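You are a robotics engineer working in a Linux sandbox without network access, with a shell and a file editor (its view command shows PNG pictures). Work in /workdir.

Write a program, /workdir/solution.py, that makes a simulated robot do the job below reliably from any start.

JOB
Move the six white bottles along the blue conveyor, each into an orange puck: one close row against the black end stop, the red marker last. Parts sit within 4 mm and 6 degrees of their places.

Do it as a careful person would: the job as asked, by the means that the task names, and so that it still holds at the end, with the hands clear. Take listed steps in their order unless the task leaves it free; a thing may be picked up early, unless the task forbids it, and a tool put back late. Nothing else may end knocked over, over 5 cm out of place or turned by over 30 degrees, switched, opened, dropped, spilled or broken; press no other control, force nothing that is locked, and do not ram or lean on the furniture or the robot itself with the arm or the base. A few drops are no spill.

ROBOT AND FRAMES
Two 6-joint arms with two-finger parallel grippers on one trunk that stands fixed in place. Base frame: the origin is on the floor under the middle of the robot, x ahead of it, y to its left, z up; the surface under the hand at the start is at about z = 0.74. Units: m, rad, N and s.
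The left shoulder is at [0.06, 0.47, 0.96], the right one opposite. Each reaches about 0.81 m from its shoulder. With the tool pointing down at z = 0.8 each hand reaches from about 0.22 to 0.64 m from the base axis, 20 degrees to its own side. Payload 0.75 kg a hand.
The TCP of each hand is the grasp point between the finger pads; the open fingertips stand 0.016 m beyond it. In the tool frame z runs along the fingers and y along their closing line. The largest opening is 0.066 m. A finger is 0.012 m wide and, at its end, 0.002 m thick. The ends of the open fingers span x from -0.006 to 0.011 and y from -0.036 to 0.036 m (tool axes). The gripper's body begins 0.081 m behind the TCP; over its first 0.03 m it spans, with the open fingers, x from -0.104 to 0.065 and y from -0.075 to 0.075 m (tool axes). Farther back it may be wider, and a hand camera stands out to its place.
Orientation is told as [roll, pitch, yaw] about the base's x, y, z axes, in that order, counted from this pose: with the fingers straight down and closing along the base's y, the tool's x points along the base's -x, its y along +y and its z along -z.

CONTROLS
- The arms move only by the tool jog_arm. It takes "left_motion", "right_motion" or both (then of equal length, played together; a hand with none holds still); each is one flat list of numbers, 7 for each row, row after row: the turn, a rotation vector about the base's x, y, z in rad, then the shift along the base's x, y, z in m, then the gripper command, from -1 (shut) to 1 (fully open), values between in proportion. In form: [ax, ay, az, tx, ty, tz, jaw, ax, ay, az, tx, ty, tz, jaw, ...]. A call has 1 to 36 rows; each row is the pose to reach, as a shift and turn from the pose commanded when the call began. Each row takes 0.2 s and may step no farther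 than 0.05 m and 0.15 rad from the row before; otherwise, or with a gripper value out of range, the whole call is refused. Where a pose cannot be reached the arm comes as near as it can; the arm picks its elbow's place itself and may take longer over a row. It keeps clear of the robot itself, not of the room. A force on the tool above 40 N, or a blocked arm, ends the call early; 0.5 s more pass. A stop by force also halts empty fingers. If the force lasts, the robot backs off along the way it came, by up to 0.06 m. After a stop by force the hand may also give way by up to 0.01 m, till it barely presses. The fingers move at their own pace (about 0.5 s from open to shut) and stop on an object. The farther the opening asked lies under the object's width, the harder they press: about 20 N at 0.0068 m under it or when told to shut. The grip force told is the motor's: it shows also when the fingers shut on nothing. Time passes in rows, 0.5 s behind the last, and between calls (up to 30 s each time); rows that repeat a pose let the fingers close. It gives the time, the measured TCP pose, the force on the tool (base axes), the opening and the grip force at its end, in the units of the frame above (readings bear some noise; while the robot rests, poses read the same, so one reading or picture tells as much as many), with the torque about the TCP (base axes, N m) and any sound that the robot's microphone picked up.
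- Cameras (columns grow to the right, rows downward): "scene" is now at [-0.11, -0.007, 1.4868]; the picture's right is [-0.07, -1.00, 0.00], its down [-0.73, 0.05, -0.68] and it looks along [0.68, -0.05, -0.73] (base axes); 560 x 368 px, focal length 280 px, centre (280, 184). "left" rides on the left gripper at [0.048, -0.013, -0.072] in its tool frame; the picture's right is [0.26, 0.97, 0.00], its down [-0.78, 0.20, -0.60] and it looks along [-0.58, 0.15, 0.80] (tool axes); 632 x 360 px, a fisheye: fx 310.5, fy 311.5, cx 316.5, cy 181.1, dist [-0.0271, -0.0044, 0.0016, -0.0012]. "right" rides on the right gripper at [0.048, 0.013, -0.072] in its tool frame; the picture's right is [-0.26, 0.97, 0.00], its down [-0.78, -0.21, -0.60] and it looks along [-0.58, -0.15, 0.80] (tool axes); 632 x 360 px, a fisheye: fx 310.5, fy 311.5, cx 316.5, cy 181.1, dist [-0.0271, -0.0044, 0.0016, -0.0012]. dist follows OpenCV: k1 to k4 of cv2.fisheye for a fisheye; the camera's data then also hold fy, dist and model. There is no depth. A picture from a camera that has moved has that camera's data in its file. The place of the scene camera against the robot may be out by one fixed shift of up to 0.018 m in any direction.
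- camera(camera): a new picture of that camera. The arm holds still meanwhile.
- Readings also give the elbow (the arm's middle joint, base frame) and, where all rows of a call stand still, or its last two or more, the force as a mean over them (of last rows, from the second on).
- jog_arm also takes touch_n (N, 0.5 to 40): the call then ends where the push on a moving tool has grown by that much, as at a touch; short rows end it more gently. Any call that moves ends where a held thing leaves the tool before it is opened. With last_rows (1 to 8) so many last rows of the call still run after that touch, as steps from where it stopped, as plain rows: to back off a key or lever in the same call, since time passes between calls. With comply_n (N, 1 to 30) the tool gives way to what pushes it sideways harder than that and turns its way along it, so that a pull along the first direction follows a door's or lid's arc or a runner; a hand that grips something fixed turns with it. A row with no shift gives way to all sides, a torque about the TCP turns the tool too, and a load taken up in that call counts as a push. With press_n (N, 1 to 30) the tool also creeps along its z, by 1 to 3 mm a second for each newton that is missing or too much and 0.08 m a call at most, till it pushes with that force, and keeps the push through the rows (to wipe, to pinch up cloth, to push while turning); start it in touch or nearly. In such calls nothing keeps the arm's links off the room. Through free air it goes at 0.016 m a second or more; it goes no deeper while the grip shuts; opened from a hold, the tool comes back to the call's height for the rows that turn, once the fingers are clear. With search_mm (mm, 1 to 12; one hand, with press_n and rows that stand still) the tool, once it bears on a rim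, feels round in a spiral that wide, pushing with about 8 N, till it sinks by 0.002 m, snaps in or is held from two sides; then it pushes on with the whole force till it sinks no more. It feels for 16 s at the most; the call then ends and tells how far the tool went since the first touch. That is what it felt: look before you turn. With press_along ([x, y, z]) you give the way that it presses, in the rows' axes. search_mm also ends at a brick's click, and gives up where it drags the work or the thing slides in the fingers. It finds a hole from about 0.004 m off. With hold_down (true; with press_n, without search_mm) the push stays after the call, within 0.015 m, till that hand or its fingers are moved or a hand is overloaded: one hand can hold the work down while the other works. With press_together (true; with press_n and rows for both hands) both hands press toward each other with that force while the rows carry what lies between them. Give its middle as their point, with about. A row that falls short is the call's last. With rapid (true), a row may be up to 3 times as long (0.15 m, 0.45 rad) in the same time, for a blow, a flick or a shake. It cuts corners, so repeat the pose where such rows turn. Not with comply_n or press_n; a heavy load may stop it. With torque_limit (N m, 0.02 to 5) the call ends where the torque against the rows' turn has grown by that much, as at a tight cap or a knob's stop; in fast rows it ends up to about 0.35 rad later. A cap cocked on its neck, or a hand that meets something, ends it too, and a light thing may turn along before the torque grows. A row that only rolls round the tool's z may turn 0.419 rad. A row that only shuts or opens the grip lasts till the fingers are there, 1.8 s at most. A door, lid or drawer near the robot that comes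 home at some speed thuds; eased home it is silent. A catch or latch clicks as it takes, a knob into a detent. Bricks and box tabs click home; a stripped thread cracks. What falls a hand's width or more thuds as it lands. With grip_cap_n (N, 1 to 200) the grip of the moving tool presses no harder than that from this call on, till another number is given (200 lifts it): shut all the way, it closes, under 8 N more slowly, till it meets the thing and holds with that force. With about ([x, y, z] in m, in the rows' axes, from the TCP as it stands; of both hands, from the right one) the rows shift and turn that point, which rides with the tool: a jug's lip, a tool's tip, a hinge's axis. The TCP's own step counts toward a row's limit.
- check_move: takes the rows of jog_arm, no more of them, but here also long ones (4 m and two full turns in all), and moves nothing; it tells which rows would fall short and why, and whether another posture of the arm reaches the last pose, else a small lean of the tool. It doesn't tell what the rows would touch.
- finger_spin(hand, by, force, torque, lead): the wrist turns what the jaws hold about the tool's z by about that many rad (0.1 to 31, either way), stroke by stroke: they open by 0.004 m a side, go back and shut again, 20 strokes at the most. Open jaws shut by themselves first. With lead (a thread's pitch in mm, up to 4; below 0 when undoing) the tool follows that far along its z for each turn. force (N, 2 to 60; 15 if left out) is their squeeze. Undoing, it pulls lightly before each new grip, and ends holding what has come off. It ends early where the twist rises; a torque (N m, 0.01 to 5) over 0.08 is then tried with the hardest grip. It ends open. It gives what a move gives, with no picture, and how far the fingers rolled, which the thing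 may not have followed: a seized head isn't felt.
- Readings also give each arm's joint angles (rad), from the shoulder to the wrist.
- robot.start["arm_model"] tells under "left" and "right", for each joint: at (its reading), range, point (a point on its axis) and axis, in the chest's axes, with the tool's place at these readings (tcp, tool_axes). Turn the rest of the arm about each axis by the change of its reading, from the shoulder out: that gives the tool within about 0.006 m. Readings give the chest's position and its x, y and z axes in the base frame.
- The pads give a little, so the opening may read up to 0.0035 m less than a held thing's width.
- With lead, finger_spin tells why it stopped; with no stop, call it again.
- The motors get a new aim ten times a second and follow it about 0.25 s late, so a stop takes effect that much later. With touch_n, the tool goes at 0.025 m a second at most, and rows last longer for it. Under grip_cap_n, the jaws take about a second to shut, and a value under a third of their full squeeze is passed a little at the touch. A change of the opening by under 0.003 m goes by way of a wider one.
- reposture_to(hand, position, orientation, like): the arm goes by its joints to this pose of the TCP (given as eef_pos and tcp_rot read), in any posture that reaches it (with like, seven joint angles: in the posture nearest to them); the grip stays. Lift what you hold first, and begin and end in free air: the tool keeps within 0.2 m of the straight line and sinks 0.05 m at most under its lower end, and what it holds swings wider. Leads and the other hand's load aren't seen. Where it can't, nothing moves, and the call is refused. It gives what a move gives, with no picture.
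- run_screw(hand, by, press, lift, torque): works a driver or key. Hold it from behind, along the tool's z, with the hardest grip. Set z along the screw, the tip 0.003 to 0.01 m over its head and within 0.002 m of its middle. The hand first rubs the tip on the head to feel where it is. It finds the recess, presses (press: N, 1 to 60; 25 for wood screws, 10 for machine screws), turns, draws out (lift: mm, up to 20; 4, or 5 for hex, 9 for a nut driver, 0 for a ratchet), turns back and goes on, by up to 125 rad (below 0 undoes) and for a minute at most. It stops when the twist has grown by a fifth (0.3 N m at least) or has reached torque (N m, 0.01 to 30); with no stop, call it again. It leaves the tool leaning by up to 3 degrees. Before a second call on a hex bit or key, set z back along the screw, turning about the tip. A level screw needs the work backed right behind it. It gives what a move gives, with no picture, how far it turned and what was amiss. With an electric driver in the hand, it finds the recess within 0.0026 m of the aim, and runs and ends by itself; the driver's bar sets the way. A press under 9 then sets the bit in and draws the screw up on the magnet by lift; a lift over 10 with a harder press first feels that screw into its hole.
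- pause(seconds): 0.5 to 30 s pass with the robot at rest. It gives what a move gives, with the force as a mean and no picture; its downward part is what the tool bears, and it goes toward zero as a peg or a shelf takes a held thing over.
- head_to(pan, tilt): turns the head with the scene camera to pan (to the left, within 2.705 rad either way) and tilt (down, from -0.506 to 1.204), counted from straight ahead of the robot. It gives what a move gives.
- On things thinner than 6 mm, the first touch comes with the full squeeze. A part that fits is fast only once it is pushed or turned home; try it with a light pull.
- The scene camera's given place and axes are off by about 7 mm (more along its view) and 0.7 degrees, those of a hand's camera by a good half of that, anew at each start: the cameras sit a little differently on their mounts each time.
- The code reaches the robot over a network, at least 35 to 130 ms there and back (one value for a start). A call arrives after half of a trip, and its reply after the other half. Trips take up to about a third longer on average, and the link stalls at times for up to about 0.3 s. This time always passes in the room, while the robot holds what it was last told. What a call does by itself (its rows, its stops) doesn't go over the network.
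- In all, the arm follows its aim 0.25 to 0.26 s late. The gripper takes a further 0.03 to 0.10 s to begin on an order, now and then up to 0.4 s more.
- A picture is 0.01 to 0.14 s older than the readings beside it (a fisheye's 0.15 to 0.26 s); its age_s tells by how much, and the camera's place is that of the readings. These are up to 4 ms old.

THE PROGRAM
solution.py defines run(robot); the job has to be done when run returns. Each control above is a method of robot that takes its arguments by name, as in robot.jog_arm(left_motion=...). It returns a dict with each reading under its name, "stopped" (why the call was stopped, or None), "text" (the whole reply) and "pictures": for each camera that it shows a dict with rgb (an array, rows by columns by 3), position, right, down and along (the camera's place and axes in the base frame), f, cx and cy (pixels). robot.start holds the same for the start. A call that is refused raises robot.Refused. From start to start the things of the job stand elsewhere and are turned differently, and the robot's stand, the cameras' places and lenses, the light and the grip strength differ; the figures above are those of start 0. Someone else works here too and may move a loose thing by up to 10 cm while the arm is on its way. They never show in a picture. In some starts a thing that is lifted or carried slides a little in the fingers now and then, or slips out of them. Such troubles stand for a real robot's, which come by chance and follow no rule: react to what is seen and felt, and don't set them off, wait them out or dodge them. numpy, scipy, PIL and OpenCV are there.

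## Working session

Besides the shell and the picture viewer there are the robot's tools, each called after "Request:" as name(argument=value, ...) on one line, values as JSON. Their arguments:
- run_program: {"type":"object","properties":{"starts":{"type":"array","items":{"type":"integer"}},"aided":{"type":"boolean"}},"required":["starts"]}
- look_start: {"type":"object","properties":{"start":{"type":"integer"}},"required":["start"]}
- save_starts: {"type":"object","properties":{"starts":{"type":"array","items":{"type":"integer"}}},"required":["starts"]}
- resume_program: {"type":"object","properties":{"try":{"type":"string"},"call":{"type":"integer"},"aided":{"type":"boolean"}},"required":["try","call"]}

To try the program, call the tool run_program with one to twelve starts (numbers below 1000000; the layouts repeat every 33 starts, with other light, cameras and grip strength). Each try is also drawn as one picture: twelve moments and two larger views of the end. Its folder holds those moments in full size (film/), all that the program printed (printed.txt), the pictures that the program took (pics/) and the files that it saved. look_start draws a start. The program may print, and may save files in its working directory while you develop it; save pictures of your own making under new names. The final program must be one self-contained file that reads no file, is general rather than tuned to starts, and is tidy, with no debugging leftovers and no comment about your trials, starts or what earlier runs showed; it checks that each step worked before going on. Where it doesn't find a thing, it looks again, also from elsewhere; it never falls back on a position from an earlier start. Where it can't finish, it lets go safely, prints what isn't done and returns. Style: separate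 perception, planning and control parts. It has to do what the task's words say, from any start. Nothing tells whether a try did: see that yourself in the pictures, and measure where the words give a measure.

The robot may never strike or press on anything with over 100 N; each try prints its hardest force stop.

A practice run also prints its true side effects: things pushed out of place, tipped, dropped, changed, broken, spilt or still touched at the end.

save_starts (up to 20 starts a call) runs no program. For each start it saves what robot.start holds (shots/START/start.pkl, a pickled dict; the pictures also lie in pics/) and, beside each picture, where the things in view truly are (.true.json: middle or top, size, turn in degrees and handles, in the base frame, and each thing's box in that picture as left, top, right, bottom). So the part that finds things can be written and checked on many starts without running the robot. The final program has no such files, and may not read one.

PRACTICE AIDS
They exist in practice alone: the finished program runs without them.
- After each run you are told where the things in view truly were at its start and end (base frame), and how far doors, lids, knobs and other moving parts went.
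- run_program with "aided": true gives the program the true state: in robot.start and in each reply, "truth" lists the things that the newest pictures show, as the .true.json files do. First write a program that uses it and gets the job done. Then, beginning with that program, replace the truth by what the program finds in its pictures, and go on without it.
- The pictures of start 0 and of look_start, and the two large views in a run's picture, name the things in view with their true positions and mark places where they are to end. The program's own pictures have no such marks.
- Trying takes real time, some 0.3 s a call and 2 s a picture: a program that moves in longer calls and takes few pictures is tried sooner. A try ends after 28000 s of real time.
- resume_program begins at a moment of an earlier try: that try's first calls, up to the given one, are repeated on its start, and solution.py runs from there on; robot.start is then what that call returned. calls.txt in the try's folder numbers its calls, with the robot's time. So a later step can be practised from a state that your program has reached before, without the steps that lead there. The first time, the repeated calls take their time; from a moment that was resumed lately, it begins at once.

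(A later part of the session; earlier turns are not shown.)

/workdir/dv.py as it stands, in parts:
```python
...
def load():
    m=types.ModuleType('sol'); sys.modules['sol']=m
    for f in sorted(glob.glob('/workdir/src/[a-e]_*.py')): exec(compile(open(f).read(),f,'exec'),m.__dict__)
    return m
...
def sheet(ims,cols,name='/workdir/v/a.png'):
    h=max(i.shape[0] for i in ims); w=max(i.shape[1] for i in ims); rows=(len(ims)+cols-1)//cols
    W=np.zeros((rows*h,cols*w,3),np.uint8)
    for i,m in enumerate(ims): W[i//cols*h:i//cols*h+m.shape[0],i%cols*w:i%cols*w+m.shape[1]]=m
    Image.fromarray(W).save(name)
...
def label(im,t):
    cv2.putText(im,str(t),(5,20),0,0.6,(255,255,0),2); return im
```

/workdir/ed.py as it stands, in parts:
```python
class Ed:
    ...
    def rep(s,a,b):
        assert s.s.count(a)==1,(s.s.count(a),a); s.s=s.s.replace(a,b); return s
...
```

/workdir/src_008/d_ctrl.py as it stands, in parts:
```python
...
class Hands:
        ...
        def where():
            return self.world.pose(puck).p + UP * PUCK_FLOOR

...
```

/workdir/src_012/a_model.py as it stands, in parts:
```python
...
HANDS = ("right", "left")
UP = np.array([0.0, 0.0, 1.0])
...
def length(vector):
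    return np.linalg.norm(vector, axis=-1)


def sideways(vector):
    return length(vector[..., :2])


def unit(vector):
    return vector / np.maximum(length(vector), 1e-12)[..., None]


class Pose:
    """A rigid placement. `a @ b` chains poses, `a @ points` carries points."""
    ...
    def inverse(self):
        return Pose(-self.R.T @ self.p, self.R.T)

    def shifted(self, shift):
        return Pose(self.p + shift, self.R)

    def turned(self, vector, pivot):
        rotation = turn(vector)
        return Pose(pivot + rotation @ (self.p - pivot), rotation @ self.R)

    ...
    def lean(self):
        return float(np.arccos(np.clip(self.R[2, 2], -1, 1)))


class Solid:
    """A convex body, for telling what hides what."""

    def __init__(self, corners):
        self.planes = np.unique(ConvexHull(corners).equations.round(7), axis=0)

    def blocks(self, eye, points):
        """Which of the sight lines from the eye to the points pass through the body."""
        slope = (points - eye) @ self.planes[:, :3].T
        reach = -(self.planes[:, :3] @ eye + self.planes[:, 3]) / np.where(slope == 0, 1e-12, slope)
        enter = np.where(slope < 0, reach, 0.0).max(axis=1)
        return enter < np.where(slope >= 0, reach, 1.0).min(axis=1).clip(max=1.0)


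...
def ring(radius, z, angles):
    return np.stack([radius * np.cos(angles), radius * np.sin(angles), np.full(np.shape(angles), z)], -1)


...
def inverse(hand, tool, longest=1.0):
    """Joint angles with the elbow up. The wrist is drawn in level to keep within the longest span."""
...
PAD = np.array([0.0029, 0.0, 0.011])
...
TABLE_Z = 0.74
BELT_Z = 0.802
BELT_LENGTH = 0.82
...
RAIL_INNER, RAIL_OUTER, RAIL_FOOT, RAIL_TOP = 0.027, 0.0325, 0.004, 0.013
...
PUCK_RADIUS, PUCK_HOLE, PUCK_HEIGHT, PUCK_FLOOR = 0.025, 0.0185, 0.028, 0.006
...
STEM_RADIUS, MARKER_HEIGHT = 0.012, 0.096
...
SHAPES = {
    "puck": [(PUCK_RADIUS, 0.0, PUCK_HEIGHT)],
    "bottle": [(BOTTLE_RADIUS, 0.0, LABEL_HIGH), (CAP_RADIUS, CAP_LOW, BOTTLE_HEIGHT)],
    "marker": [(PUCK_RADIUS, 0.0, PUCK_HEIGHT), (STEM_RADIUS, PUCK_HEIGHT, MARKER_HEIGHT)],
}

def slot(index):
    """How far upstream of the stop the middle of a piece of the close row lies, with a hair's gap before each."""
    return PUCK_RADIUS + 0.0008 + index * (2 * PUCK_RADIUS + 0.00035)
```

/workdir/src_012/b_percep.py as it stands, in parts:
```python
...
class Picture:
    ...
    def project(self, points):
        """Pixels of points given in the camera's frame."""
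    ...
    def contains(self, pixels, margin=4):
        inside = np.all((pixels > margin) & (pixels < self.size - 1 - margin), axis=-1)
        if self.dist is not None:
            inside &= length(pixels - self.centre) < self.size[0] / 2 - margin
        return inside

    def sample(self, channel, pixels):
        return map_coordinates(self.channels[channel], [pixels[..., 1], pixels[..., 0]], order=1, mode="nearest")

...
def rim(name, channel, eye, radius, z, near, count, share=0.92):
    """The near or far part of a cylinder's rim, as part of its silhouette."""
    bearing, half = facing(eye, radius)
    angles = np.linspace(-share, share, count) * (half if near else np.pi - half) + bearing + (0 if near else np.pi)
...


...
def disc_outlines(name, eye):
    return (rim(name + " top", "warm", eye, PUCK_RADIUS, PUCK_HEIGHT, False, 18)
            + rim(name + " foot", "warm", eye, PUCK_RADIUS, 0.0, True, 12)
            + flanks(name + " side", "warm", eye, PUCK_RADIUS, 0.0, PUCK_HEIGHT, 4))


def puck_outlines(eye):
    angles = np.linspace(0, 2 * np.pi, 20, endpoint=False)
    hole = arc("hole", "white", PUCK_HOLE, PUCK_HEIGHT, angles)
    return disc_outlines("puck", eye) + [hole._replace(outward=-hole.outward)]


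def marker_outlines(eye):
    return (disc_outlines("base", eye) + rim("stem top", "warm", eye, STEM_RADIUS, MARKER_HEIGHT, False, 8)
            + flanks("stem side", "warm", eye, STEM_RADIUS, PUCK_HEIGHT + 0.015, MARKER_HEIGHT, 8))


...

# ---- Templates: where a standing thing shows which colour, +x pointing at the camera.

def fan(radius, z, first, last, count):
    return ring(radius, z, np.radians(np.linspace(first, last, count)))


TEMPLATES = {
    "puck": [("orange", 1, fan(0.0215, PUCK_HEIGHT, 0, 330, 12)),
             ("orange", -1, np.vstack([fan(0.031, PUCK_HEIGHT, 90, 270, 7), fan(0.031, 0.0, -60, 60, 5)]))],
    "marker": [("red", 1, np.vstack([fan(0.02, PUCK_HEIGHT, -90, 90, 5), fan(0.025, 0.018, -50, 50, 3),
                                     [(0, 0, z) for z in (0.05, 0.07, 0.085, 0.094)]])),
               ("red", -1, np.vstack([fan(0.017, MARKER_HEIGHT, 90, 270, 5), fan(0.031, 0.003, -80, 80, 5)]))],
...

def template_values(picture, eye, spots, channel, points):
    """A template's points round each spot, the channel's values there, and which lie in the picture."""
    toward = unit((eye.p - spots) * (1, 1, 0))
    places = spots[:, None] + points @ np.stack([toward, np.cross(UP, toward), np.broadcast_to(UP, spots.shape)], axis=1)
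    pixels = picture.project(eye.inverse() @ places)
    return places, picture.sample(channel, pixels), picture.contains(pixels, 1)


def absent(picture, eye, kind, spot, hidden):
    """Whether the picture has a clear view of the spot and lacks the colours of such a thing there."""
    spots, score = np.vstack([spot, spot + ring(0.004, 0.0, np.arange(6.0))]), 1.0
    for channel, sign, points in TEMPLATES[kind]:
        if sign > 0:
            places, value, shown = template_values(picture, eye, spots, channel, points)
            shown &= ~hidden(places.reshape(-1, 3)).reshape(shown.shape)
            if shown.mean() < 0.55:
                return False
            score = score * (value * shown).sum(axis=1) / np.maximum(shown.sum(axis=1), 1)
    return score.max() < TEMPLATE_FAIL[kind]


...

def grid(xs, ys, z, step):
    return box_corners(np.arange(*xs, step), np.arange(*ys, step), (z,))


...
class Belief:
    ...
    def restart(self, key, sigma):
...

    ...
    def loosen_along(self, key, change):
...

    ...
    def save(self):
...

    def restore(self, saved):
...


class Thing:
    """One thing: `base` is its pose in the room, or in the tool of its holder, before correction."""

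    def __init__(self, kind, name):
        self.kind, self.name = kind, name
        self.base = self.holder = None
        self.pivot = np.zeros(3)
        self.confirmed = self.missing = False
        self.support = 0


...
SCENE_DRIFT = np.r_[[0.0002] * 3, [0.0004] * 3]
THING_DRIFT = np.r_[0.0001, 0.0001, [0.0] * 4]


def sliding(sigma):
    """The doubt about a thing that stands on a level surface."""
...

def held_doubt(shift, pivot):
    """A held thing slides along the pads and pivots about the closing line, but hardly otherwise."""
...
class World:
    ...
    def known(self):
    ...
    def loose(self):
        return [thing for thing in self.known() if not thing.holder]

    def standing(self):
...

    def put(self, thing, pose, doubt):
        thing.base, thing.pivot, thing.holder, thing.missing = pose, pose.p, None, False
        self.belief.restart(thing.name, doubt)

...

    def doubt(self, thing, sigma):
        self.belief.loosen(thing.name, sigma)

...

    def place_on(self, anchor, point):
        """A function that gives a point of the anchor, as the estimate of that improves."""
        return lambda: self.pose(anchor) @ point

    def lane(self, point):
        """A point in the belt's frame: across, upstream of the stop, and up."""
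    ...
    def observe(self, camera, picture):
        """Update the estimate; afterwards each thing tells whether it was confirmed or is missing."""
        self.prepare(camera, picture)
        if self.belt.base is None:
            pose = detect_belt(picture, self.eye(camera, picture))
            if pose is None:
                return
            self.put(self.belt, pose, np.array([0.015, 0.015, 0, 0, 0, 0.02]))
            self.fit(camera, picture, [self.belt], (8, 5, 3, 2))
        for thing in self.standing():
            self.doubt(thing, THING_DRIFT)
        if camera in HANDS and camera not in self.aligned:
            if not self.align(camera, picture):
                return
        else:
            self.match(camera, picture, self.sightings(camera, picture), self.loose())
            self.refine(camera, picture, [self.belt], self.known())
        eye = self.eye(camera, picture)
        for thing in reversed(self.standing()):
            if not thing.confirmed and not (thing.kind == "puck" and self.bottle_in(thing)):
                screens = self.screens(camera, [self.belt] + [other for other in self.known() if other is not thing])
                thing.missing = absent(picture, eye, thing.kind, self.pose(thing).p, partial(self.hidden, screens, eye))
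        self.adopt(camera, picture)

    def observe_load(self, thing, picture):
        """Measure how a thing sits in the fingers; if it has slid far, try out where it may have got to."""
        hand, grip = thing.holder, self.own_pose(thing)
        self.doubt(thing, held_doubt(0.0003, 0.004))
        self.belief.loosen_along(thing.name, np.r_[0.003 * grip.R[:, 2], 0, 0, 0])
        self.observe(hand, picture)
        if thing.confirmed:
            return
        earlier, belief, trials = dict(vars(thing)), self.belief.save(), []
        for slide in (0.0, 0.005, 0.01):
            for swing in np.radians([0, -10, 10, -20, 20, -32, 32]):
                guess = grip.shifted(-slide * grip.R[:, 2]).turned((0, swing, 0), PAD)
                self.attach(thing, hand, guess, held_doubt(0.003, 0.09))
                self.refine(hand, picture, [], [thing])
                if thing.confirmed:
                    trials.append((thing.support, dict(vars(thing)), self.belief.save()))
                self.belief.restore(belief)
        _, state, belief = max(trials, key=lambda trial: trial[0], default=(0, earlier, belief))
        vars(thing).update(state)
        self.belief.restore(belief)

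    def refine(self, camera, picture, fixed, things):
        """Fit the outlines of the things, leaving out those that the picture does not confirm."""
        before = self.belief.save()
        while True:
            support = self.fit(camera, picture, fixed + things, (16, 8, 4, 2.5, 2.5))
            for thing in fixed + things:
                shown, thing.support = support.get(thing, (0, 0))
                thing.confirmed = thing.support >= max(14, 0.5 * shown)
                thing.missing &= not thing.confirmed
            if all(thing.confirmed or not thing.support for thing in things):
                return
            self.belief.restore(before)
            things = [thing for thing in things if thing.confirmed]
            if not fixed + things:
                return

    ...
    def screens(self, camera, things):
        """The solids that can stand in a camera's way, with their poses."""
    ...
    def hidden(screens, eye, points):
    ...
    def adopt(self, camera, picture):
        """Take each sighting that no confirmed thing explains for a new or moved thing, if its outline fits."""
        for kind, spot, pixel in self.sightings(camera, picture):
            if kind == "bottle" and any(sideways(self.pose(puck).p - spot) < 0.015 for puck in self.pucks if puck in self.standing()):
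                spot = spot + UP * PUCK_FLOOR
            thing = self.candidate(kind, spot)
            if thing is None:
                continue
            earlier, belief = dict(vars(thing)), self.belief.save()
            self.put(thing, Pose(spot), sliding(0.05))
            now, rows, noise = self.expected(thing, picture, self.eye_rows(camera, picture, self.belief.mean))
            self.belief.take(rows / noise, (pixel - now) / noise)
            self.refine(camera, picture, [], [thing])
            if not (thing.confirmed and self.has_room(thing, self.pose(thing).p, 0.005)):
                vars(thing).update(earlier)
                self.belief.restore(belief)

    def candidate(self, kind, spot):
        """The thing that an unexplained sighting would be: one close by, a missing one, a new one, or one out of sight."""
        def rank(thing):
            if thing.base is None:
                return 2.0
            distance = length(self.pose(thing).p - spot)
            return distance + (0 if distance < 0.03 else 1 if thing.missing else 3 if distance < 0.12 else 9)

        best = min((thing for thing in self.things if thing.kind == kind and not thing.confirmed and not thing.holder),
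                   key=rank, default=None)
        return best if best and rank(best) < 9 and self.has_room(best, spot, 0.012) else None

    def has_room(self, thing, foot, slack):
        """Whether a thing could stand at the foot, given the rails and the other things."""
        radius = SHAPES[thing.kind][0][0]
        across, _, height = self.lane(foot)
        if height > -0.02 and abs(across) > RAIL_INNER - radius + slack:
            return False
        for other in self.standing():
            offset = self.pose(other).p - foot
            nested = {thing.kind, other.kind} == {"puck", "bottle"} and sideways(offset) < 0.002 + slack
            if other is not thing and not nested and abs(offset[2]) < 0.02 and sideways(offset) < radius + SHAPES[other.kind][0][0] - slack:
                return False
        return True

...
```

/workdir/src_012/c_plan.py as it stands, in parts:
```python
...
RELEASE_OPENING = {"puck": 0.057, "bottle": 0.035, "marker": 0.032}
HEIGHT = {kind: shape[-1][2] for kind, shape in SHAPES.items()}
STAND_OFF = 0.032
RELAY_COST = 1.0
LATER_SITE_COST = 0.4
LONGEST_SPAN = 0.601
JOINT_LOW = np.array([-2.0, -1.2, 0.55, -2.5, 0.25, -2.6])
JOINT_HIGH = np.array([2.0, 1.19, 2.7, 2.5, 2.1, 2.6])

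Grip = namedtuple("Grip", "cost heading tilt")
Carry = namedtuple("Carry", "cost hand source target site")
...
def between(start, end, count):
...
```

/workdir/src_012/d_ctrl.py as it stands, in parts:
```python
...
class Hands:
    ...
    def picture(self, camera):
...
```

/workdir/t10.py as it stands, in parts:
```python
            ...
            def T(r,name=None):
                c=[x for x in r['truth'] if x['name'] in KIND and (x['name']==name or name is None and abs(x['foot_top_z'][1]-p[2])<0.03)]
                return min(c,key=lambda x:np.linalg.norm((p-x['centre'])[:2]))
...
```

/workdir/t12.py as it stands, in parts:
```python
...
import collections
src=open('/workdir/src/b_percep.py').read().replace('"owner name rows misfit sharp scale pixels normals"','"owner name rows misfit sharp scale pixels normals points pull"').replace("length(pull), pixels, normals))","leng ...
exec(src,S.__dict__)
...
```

```bash
cd /workdir; for k in 0 2 4 7 9 3; do echo "== $k"; grep -E "DROP|FALLEN|Trouble|STOPPED|Error|^sim" runs/014_start$k/out.txt | sed "s/'size.*'yaw'/yaw/; s/'name': //; s/'foot_top_z'//" | cut -c1-170; done
```

```text
== 0
DROP bottle -19.7 24 {'white bottle', 'centre': [0.623, -0.026, 0.758], yaw: 5.0, 'tilt': 90, : [0.74, 0.775]}
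DROP puck -15.0 40 {'orange puck', 'centre': [0.557, -0.203, 0.823], yaw: 30.0, 'tilt': 18, : [0.799, 0.846]}
DROP bottle -21.8 56 {'white bottle', 'centre': [0.645, 0.056, 0.788], yaw: -98.0, 'tilt': 149, : [0.738, 0.839]}
DROP puck -49.3 72 {'orange puck', 'centre': [0.464, -0.1, 0.754], yaw: -117.0, 'tilt': 180, : [0.74, 0.768]}
DROP marker -49.2 88 {'red lot marker', 'centre': [0.306, 0.119, 0.761], yaw: 82.0, 'tilt': 101, : [0.717, 0.804]}
FALLEN 99 {'orange puck', 'centre': [0.557, -0.203, 0.823], yaw: 30.0, 'tilt': 18, : [0.799, 0.846]}
FALLEN 101 {'white bottle', 'centre': [0.645, 0.056, 0.788], yaw: -98.0, 'tilt': 149, : [0.738, 0.839]}
FALLEN 104 {'orange puck', 'centre': [0.464, -0.1, 0.754], yaw: -117.0, 'tilt': 180, : [0.74, 0.768]}
FALLEN 107 {'red lot marker', 'centre': [0.306, 0.119, 0.761], yaw: 82.0, 'tilt': 101, : [0.717, 0.804]}
sim 243.8 calls 113 pictures 35 real 260 cpu 43
== 2
DROP bottle -23.2 24 {'white bottle', 'centre': [0.65, 0.113, 0.758], yaw: -87.0, 'tilt': 90, : [0.733, 0.782]}
DROP puck -39.0 40 {'orange puck', 'centre': [0.46, -0.232, 0.754], yaw: -97.0, 'tilt': 0, : [0.74, 0.768]}
DROP bottle -44.9 56 {'white bottle', 'centre': [0.479, 0.111, 0.758], yaw: -86.0, 'tilt': 90, : [0.738, 0.777]}
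DROP puck -39.6 72 {'orange puck', 'centre': [0.428, -0.089, 0.768], yaw: -30.0, 'tilt': 54, : [0.732, 0.804]}
DROP marker -14.0 88 {'red lot marker', 'centre': [0.567, 0.118, 0.855], yaw: 53.0, 'tilt': 18, : [0.799, 0.912]}
FALLEN 99 {'white bottle', 'centre': [0.65, 0.113, 0.758], yaw: -87.0, 'tilt': 90, : [0.733, 0.782]}
FALLEN 101 {'orange puck', 'centre': [0.428, -0.089, 0.768], yaw: -30.0, 'tilt': 54, : [0.732, 0.804]}
FALLEN 104 {'white bottle', 'centre': [0.479, 0.111, 0.758], yaw: -86.0, 'tilt': 90, : [0.738, 0.777]}
FALLEN 107 {'red lot marker', 'centre': [0.567, 0.118, 0.855], yaw: 53.0, 'tilt': 18, : [0.799, 0.912]}
sim 242.7 calls 112 pictures 35 real 252 cpu 44
== 4
DROP bottle -43.3 24 {'white bottle', 'centre': [0.466, 0.0, 0.758], yaw: -94.0, 'tilt': 90, : [0.736, 0.779]}
DROP puck -45.4 40 {'orange puck', 'centre': [0.442, -0.154, 0.754], yaw: 65.0, 'tilt': 0, : [0.74, 0.768]}
DROP bottle -31.1 56 {'white bottle', 'centre': [0.466, 0.0, 0.758], yaw: -94.0, 'tilt': 90, : [0.736, 0.779]}
DROP puck -30.6 72 {'orange puck', 'centre': [0.534, -0.109, 0.828], yaw: -156.0, 'tilt': 0, : [0.814, 0.842]}
   STOPPED 84 stopped in row 10 (left hand): the held thing left the tool; the commanded pose is now the measured one
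    raise Trouble(f"the {self.hand} arm {self.reply['stopped']}")
<run_path>.Trouble: the left arm stopped in row 10 (left hand): the held thing left the tool; the commanded pose is now the measured one
FALLEN 89 {'white bottle', 'centre': [0.466, 0.0, 0.758], yaw: -94.0, 'tilt': 90, : [0.736, 0.779]}
FALLEN 91 {'red lot marker', 'centre': [0.268, 0.041, 0.761], yaw: -41.0, 'tilt': 101, : [0.719, 0.803]}
sim 215.6 calls 97 pictures 29 real 226 cpu 37
== 7
DROP bottle -33.4 24 {'white bottle', 'centre': [0.467, 0.113, 0.758], yaw: -90.0, 'tilt': 90, : [0.733, 0.782]}
DROP puck -45.5 40 {'orange puck', 'centre': [0.502, -0.092, 0.765], yaw: 53.0, 'tilt': 90, : [0.74, 0.79]}
DROP bottle -47.2 56 {'white bottle', 'centre': [0.467, 0.113, 0.758], yaw: -90.0, 'tilt': 90, : [0.733, 0.782]}
DROP puck -20.2 72 {'orange puck', 'centre': [0.555, -0.101, 0.823], yaw: 111.0, 'tilt': 19, : [0.799, 0.847]}
DROP marker -33.7 88 {'red lot marker', 'centre': [0.34, 0.006, 0.761], yaw: 65.0, 'tilt': 101, : [0.719, 0.802]}
FALLEN 99 {'orange puck', 'centre': [0.502, -0.092, 0.765], yaw: 53.0, 'tilt': 90, : [0.74, 0.79]}
FALLEN 101 {'white bottle', 'centre': [0.465, 0.116, 0.758], yaw: -92.0, 'tilt': 90, : [0.734, 0.782]}
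FALLEN 104 {'orange puck', 'centre': [0.555, -0.101, 0.823], yaw: 111.0, 'tilt': 19, : [0.799, 0.847]}
FALLEN 107 {'white bottle', 'centre': [0.447, 0.211, 0.758], yaw: -131.0, 'tilt': 90, : [0.735, 0.78]}
FALLEN 110 {'red lot marker', 'centre': [0.34, 0.006, 0.761], yaw: 65.0, 'tilt': 101, : [0.719, 0.802]}
sim 247.0 calls 115 pictures 36 real 264 cpu 46
== 9
DROP bottle -16.4 24 {'white bottle', 'centre': [0.642, 0.099, 0.788], yaw: 13.0, 'tilt': 150, : [0.737, 0.84]}
DROP puck -48.5 40 {'orange puck', 'centre': [0.426, -0.201, 0.754], yaw: 123.0, 'tilt': 180, : [0.74, 0.768]}
DROP bottle -21.3 56 {'white bottle', 'centre': [0.652, 0.167, 0.788], yaw: -140.0, 'tilt': 148, : [0.734, 0.842]}
DROP puck -16.8 72 {'orange puck', 'centre': [0.554, -0.099, 0.823], yaw: -30.0, 'tilt': 20, : [0.799, 0.848]}
DROP marker -15.1 88 {'red lot marker', 'centre': [0.61, 0.133, 0.825], yaw: -101.0, 'tilt': 95, : [0.787, 0.862]}
FALLEN 99 {'orange puck', 'centre': [0.426, -0.201, 0.754], yaw: 123.0, 'tilt': 180, : [0.74, 0.768]}
FALLEN 101 {'white bottle', 'centre': [0.646, 0.1, 0.787], yaw: 14.0, 'tilt': 144, : [0.736, 0.838]}
FALLEN 104 {'orange puck', 'centre': [0.554, -0.099, 0.823], yaw: -30.0, 'tilt': 20, : [0.799, 0.848]}
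FALLEN 107 {'white bottle', 'centre': [0.652, 0.168, 0.788], yaw: -140.0, 'tilt': 148, : [0.735, 0.841]}
FALLEN 110 {'red lot marker', 'centre': [0.61, 0.133, 0.825], yaw: -101.0, 'tilt': 95, : [0.787, 0.862]}
sim 244.8 calls 115 pictures 36 real 254 cpu 42
== 3
DROP bottle -46.9 24 {'white bottle', 'centre': [0.5, 0.156, 0.758], yaw: -89.0, 'tilt': 90, : [0.736, 0.779]}
DROP puck -23.8 40 {'orange puck', 'centre': [0.602, -0.196, 0.824], yaw: 35.0, 'tilt': 21, : [0.798, 0.849]}
DROP bottle -31.3 56 {'white bottle', 'centre': [0.531, 0.22, 0.757], yaw: -90.0, 'tilt': 90, : [0.737, 0.778]}
DROP puck -49.3 72 {'orange puck', 'centre': [0.54, 0.081, 0.754], yaw: -64.0, 'tilt': 180, : [0.74, 0.768]}
DROP marker -40.5 87 {'red lot marker', 'centre': [0.491, 0.123, 0.782], yaw: -44.0, 'tilt': 66, : [0.731, 0.833]}
FALLEN 98 {'orange puck', 'centre': [0.602, -0.196, 0.824], yaw: 35.0, 'tilt': 21, : [0.798, 0.849]}
FALLEN 100 {'white bottle', 'centre': [0.487, 0.201, 0.758], yaw: 104.0, 'tilt': 90, : [0.733, 0.782]}
FALLEN 103 {'white bottle', 'centre': [0.531, 0.26, 0.758], yaw: 90.0, 'tilt': 90, : [0.733, 0.782]}
FALLEN 105 {'orange puck', 'centre': [0.541, 0.078, 0.754], yaw: -65.0, 'tilt': 180, : [0.74, 0.768]}
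FALLEN 107 {'red lot marker', 'centre': [0.491, 0.123, 0.782], yaw: -44.0, 'tilt': 66, : [0.731, 0.833]}
sim 223.2 calls 112 pictures 36 real 245 cpu 42
```

```bash
cd /workdir && for d in runs/0{06,07,08,09,11,12}_*; do n=$(grep -c "STOPPED.*left the tool" $d/out.txt 2>/dev/null); g=$(grep -c gripped $d/out.txt 2>/dev/null); echo -n "$(basename $d):$g:$n "; done; echo; grep -h "STOPPED.*left the tool" runs/*/out.txt | cut -c1-60
```

```text
006_start1:: 006_start2:: 006_start5:: 007_start2:: 008_start0:8:0 008_start1:3:0 008_start2:14:0 008_start3:0:0 008_start5:15:0 008_start6:6:0 009_start0:17:0 009_start1:20:0 009_start2:19:0 009_start3:19:0 009_start5:4:1 009_start6:18:0 009_start8:19:0 009_start9:19:0 011_start12:20:0 011_start13:2:0 011_start14:17:0 011_start15:21:1 011_start16:20:0 011_start17:18:0 011_start5:23:3 011_start9:19:0 012_start1:17:1 012_start13:20:0 012_start15:21:0 012_start16:21:0 012_start17:9:0 012_start3:21:0 012_start5:25:3 012_start8:20:0 
   STOPPED 60 stopped in row 8 (left hand): the held thing l
   STOPPED 222 stopped in row 10 (left hand): the held thing
   STOPPED 107 stopped in row 8 (left hand): the held thing 
   STOPPED 297 stopped in row 16 (right hand): the held thin
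   STOPPED 311 stopped in row 9 (right hand): the held thing
   STOPPED 186 stopped in row 11 (left hand): the held thing
   STOPPED 185 stopped in row 16 (right hand): the held thin
   STOPPED 202 stopped in row 8 (left hand): the held thing 
   STOPPED 216 stopped in row 9 (left hand): the held thing 
   STOPPED 84 stopped in row 10 (left hand): the held thing 
```

```bash
cd /workdir && cat snap.py; python3 - <<'E'
from dv import *
ims=[]
for k,idx in ((0,(24,101,106,109)),(2,(101,103,106,109)),(7,(101,103,106,109)),(9,(101,103,106,112))):
    L=pickle.load(open(f'runs/014_start{k}/log.pkl','rb'))
    for i in idx:
        while L[i][0]!='camera': i+=1
        im=cv2.imdecode(np.frombuffer(L[i][2]['pictures'][L[i][1]['camera']]['rgb'],np.uint8),1)
        ims.append(label(cv2.resize(im,None,fx=.6,fy=.6,interpolation=cv2.INTER_AREA),f'{k}:{i}'))
sheet(ims,4)
E
```

```text
import os; os.environ["OMP_NUM_THREADS"]=os.environ["OPENBLAS_NUM_THREADS"]="1"
# replays a run with its own solution.py; saves the world before each look
import sys,os,types,copy,pickle,glob,numpy as np,cv2
def loadlog(d):
    L=pickle.load(open(d+'/log.pkl','rb'))
    return L
def dec(r):
    r=dict(r)
    if r.get('pictures'): r['pictures']={c:dict(p,rgb=cv2.imdecode(np.frombuffer(p['rgb'],np.uint8),1)) for c,p in r['pictures'].items()}
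    return r
class Replay:
    class Refused(Exception): pass
    def __init__(s,L): s.L=L; s.i=0; s.start=dec(L[0][2])
    def __getattr__(s,name):
        def call(**kw):
            s.i+=1
            if s.i>=len(s.L) or s.L[s.i][0]!=name: raise SystemExit('diverged at %d'%s.i)
            r=s.L[s.i][2]
            if isinstance(r,str): raise s.Refused(r)
            return dec(r)
        return call
for run in sys.argv[1:]:
    d=glob.glob(f'/workdir/runs/{run}*')[0]
    os.makedirs('/tmp/rp'+run,exist_ok=True); os.chdir('/tmp/rp'+run)
    m=types.ModuleType('sol'); sys.modules['sol']=m
    exec(compile(open(d+'/solution.py').read(),'solution.py','exec'),m.__dict__)
    R=Replay(loadlog(d)); snaps=[]
    f=m.World.observe
    def g(w,cam,pic,*a,**k):
        snaps.append((R.i,cam,pickle.dumps(w)))
        return f(w,cam,pic,*a,**k)
    m.World.observe=g
    try: m.run(R)
    except SystemExit as e: print(e)
    pickle.dump(snaps,open(d+'/snaps.pkl','wb')); print(run,len(snaps),R.i,len(R.L))
```

View /workdir/v/a.png

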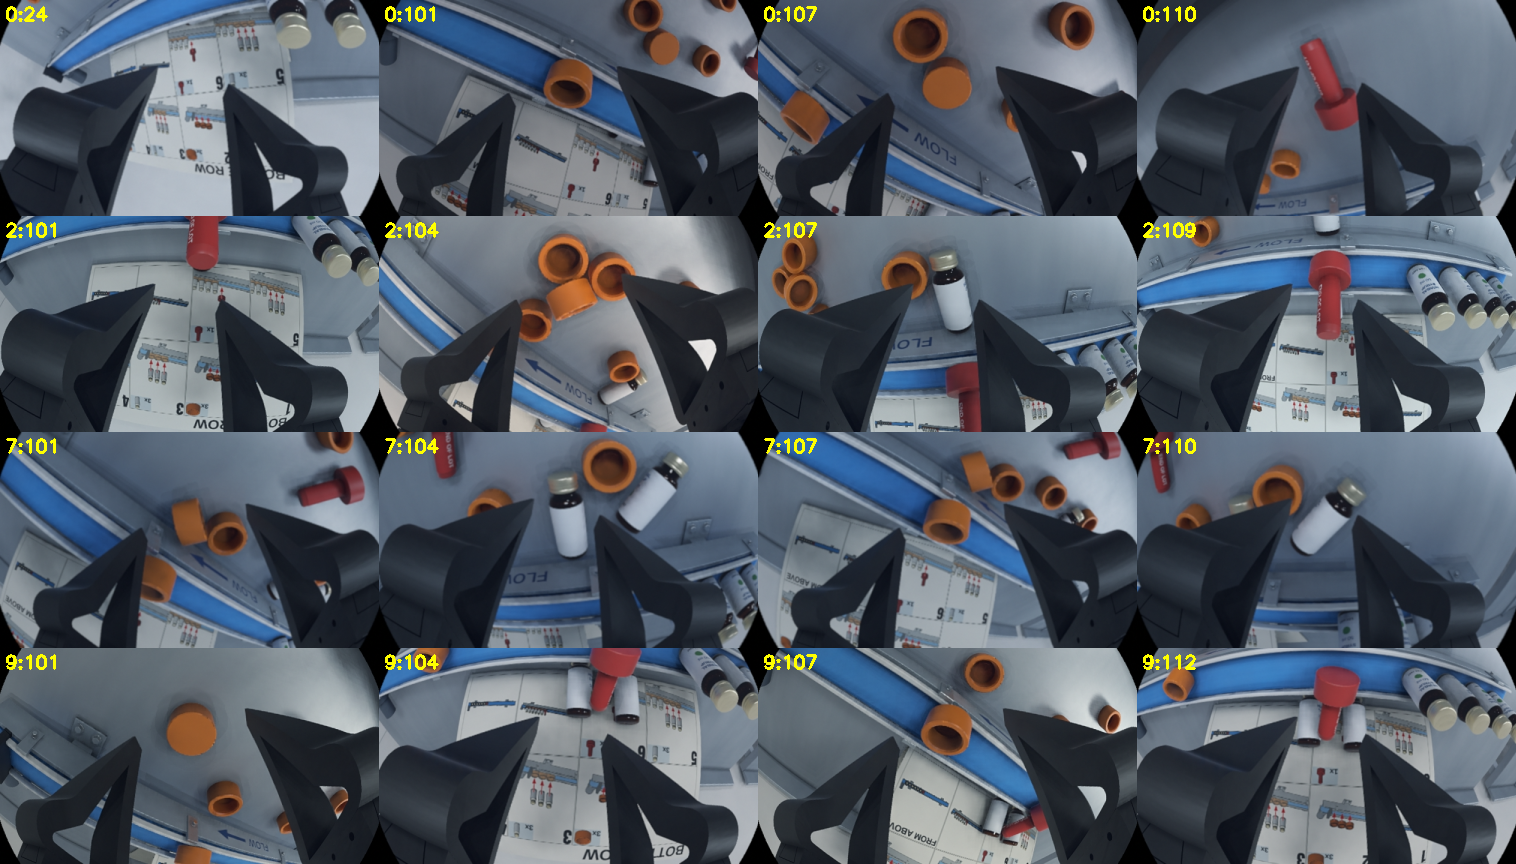

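```bash
cd /workdir && cat ed.py && cat > e1.py <<'E'
from ed import Ed
with Ed('src/b_percep.py') as e:
    e.rep('''    return (rim(name + " top", "warm", eye, PUCK_RADIUS, PUCK_HEIGHT, False, 18)
            + rim(name + " foot", "warm", eye, PUCK_RADIUS, 0.0, True, 12)''',
'''    return (rim(name + " top", "warm", eye, PUCK_RADIUS, PUCK_HEIGHT, eye[2] < PUCK_HEIGHT, 18)
            + rim(name + " foot", "warm", eye, PUCK_RADIUS, 0.0, eye[2] > 0.0, 12 if eye[2] > 0.0 else 18)''')
    e.rep('''    return disc_outlines("puck", eye) + [hole._replace(outward=-hole.outward)]''',
'''    return disc_outlines("puck", eye) + ([hole._replace(outward=-hole.outward)] if eye[2] > PUCK_HEIGHT else [])''')
    e.rep('''STEM_RADIUS, MARKER_HEIGHT, False, 8)''','''STEM_RADIUS, MARKER_HEIGHT, eye[2] < MARKER_HEIGHT, 8)''')
    e.rep('''# ---- Templates: where a standing thing shows which colour, +x pointing at the camera.''',
          '''# ---- Templates: where a thing shows which colour and where not, +x pointing at the camera.''')
    e.between('''def template_values(''','''def absent(''','''# The same for things that may lie any way, and the colour and height of a point that always shows.
DISC_INSIDE = np.vstack([fan(0.021, z, 0, 300, 6) for z in (0.003, 0.025)])
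DISC_OUTSIDE = np.vstack([fan(0.03, 0.032, 90, 270, 6), fan(0.03, -0.004, -90, 90, 6)])
TUMBLED_TEMPLATES = {
    "puck": [("orange", 1, DISC_INSIDE), ("orange", -1, DISC_OUTSIDE)],
    "marker": [("red", 1, np.vstack([fan(0.008, z, -90, 90, 2) for z in (0.055, 0.075, 0.092)])), ("red", 1, DISC_INSIDE),
               ("red", -1, np.vstack([DISC_OUTSIDE[6:], fan(0.018, 0.101, 90, 270, 4), fan(0.018, 0.07, -90, 90, 2)]))],
    "bottle": TEMPLATES["bottle"],
}
HALLMARK = {"puck": ("orange", 0.014), "marker": ("red", 0.014), "bottle": ("black", 0.075)}


def directions(count):
    """Unit vectors spread evenly over the sphere."""
    z = np.linspace(-1, 1, count)
    return ring(np.sqrt(1 - z ** 2), 0.0, 2.4 * np.arange(count)) + z[:, None] * UP


def template_values(picture, eye, spots, channel, points, axes=UP, mirror=1.0):
    """A template's points round each spot, the channel's values there, and which lie in the picture."""
    across = unit(np.cross(axes, eye.p - spots))
    places = spots[:, None] + points @ np.stack([mirror * np.cross(across, axes), across, np.broadcast_to(axes, spots.shape)], axis=1)
    pixels = picture.project(eye.inverse() @ places)
    return places, picture.sample(channel, pixels), picture.contains(pixels, 1)


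''')
    e.rep('''def grid(xs, ys, z, step):''','''def detect_tumbled(picture, eye, kind, region, hidden):
    """Poses in which a thing of the kind, lying any way in the region, would look like the picture; the likeliest first."""
    channel, height = HALLMARK[kind]
    pixels = picture.project(eye.inverse() @ region)
    anchors = region[picture.contains(pixels) & (picture.sample(channel, pixels) > 0.7)]
    anchors = anchors[~hidden(anchors)]
    anchors, axes = anchors[::len(anchors) // 3000 + 1], directions(160)
    anchors, axes = np.repeat(anchors, len(axes), axis=0), np.tile(axes, (len(anchors), 1))
    spots = anchors - height * axes
    keep = np.flatnonzero(lowest(kind, spots, axes) > TABLE_Z - 0.008)
    for careful in (False, True):
        score = np.ones(len(keep))
        for channel, sign, points in TUMBLED_TEMPLATES[kind]:
            from_below = np.sum((eye.p - spots[keep]) * axes[keep], axis=1, keepdims=True) < 0
            places, value, shown = template_values(picture, eye, spots[keep], channel, points, axes[keep], np.where(from_below, sign, 1))
            if careful:
                shown &= ~hidden(places.reshape(-1, 3)).reshape(shown.shape)
            score *= ((value if sign > 0 else 1 - value) * shown).sum(axis=1) / np.maximum(shown.sum(axis=1), 0.6 * len(points))
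            keep, score = keep[score > 0.25], score[score > 0.25]
        keep = keep[np.argsort(-score)[:3000]]
    found = []
    while len(keep) and len(found) < 8:
        found.append(along_axis(spots[keep[0]], axes[keep[0]]))
        keep = keep[(length(anchors[keep] - anchors[keep[0]]) > 0.025) | (axes[keep] @ axes[keep[0]] < 0.88)]
    return found


def grid(xs, ys, z, step):''')
    e.rep('''    """One thing: `base` is its pose in the room, or in the tool of its holder, before correction."""''',
'''    """One thing: `base` is its pose in the room, or in the tool of its holder, before correction.

    It is missing if it is not at that place, upset if it may lie any way, and fallen if it is known not to stand.
    """''')
    e.rep('''        self.confirmed = self.missing = False
        self.support = 0
''','''        self.confirmed = self.missing = self.upset = self.fallen = False
        self.support = self.shown = 0
''')
    e.rep('''        return [thing for thing in self.known() if not thing.holder]
''','''        return [thing for thing in self.known() if not thing.holder and not thing.fallen]
''')
    e.between('''    def put(self, thing, pose, doubt):''','''    def doubt(''','''    def middle(self, thing):
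        return self.pose(thing) @ (UP * HEIGHT[thing.kind] / 2)

    def put(self, thing, pose, doubt):
        thing.base, thing.pivot, thing.holder = pose, pose @ (UP * HEIGHT.get(thing.kind, 0.0) / 2), None
        thing.missing = thing.fallen = False
        self.belief.restart(thing.name, doubt)

    def attach(self, thing, hand, grip, doubt):
        self.put(thing, grip, doubt)
        thing.pivot, thing.holder = PAD, hand

    def floor(self, point):
        """The height of the belt or the table under a point."""
        across, along, _ = self.lane(point)
        return BELT_Z if abs(across) < RAIL_INNER and 0 < along < BELT_LENGTH else TABLE_Z

    def lose(self, thing):
        """Take in that a thing may have fallen from where it was."""
        foot = self.pose(thing).p
        self.put(thing, Pose((*foot[:2], self.floor(foot))), sliding(0.02))
        thing.missing = thing.upset = True

''')
    e.rep('''            self.doubt(thing, THING_DRIFT)
        if camera in HANDS''','''            self.doubt(thing, THING_DRIFT)
        for thing in filter(lambda thing: thing.fallen, self.things):
            self.doubt(thing, TUMBLED_DOUBT / 10)
        if camera in HANDS''')
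    e.rep('''THING_DRIFT = np.r_[0.0001, 0.0001, [0.0] * 4]
''','''THING_DRIFT = np.r_[0.0001, 0.0001, [0.0] * 4]
TUMBLED_DOUBT = np.r_[[0.008] * 3, [0.2] * 3]
''')
    e.between('''        earlier, belief, trials = dict(vars(thing)), self.belief.save(), []
        for slide in''','''    def refine(''','''        guesses = [grip.shifted(-slide * grip.R[:, 2]).turned((0, swing, 0), PAD)
                   for slide in (0.0, 0.005, 0.01) for swing in np.radians([0, -10, 10, -20, 20, -32, 32])]
        self.try_out(thing, hand, picture, [partial(self.attach, thing, hand, guess, held_doubt(0.003, 0.09)) for guess in guesses])

    def locate(self, thing, hand, picture):
        """Search a picture for a thing that may lie any way. A close view settles whether it stands."""
        eye, belt = self.eye(hand, picture), self.pose(self.belt)
        others = [other for other in self.known() if other is not thing and not other.missing]
        near, far = self.screens(hand, [self.belt]), self.screens(hand, others)
        region = belt @ np.vstack([grid((-0.46 if z < -0.02 else -0.07, 0.05), (-0.16, BELT_LENGTH + 0.14), z, 0.005)
                                   for z in np.arange(TABLE_Z - BELT_Z + 0.015, 0.09, 0.011)])

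        def taken(points):
            return self.hidden(near, eye, points) | self.hidden(far, eye, 2 * points - eye.p)

        def suppose(pose):
            self.put(thing, pose, TUMBLED_DOUBT)
            self.belief.loosen_along(thing.name, np.r_[0.1 * (pose.p - eye.p), 0, 0, 0])

        guesses = detect_tumbled(picture, eye, thing.kind, region, taken)
        if thing.kind == "puck":
            guesses += [along_axis(guess @ (UP * PUCK_HEIGHT), -guess.R[:, 2]) for guess in guesses]
        if not thing.missing:
            guesses.append(self.pose(thing))
        if not self.try_out(thing, hand, picture, [partial(suppose, guess) for guess in guesses], 0.7):
            return
        pose = self.pose(thing)
        thing.upset = length(self.middle(thing) - eye.p) > 0.28
        height = pose.p[2] - self.floor(pose.p)
        if thing.kind == "bottle" and self.in_puck(pose.p):
            height -= PUCK_FLOOR
        if pose.lean() < 0.14 and abs(height) < 0.006:
            self.put(thing, Pose(pose.p - height * UP), sliding(0.004))
            self.refine(hand, picture, [], [thing])
        else:
            thing.fallen = True

    def try_out(self, thing, hand, picture, guesses, least_share=0.0):
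        """Fit a thing's outline from each of the guesses, which set its estimate, and keep the best. Whether any fits."""
        earlier, belief, trials = dict(vars(thing)), self.belief.save(), []
        for guess in guesses:
            guess()
            self.refine(hand, picture, [], [thing])
            pose = self.pose(thing)
            if thing.confirmed and thing.support >= least_share * thing.shown and lowest(thing.kind, pose.p, pose.R[:, 2]) > TABLE_Z - 0.008:
                trials.append((2 * thing.support - thing.shown, dict(vars(thing)), self.belief.save()))
            self.belief.restore(belief)
        _, state, belief = max(trials, key=lambda trial: trial[0], default=(0, earlier, belief))
        vars(thing).update(state)
        self.belief.restore(belief)
        return bool(trials)

''')
    e.rep('''                shown, thing.support = support.get(thing, (0, 0))
                thing.confirmed = thing.support >= max(14, 0.5 * shown)''','''                thing.shown, thing.support = support.get(thing, (0, 0))
                thing.confirmed = thing.support >= max(14, 0.5 * thing.shown)''')
    e.rep('''            if kind == "bottle" and any(sideways(self.pose(puck).p - spot) < 0.015 for puck in self.pucks if puck in self.standing()):
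''','''            if kind == "bottle" and self.in_puck(spot):
''')
    e.rep('''    def place_on(self''','''    def in_puck(self, foot):
        return any(sideways(self.pose(puck).p - foot) < 0.015 for puck in self.standing() if puck.kind == "puck")

    def place_on(self''')
    e.rep('''if thing.kind == kind and not thing.confirmed and not thing.holder),''','''if thing.kind == kind and not (thing.confirmed or thing.holder or thing.fallen)),''')
    e.rep('''        for other in self.standing():
            offset = self.pose(other).p - foot
''','''        if any(other.fallen and length(self.middle(other) - foot - UP * HEIGHT[thing.kind] / 2) < 0.03 for other in self.things):
            return False
        for other in self.standing():
            offset = self.pose(other).p - foot
''')
with Ed('src/a_model.py') as e:
    e.rep('''class Solid:''','''def along_axis(point, axis):
    """A pose at the point whose z runs along the axis."""
    x = unit(np.cross(axis, np.eye(3)[np.argmin(np.abs(axis))]))
    return Pose(point, np.column_stack([x, np.cross(axis, x), axis]))


class Solid:''')
    e.rep('''

def slot(index):''','''HEIGHT = {kind: shape[-1][2] for kind, shape in SHAPES.items()}


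def lowest(kind, foot, axis):
    """The height of a thing's lowest point."""
    return foot[..., 2] + np.min([z * axis[..., 2] - radius * sideways(axis) for radius, *ends in SHAPES[kind] for z in ends], axis=0)


def slot(index):''')
with Ed('src/c_plan.py') as e:
    e.rep('''HEIGHT = {kind: shape[-1][2] for kind, shape in SHAPES.items()}
''','')
E
python3 e1.py; for k in 0 2 4 7 9 3; do echo 014_start$k; done | xargs -P2 -n3 python3 snap.py
```

```text
class Ed:
    def __init__(s,p): s.p='/workdir/'+p; s.s=open(s.p).read()
    def rep(s,a,b):
        assert s.s.count(a)==1,(s.s.count(a),a); s.s=s.s.replace(a,b); return s
    def between(s,a,b,new):
        assert s.s.count(a)==1,(s.s.count(a),a)
        i=s.s.index(a); j=s.s.index(b,i) if b else len(s.s); s.s=s.s[:i]+new+s.s[j:]; return s
    def __enter__(s): return s
    def __exit__(s,t,*a):
        if t is None: open(s.p,'w').write(s.s)
done
014_start0 35 112 113
done
014_start2 35 111 112
done
014_start4 29 96 97
done
014_start7 36 114 115
done
014_start9 36 114 115
done
014_start3 36 111 112
```

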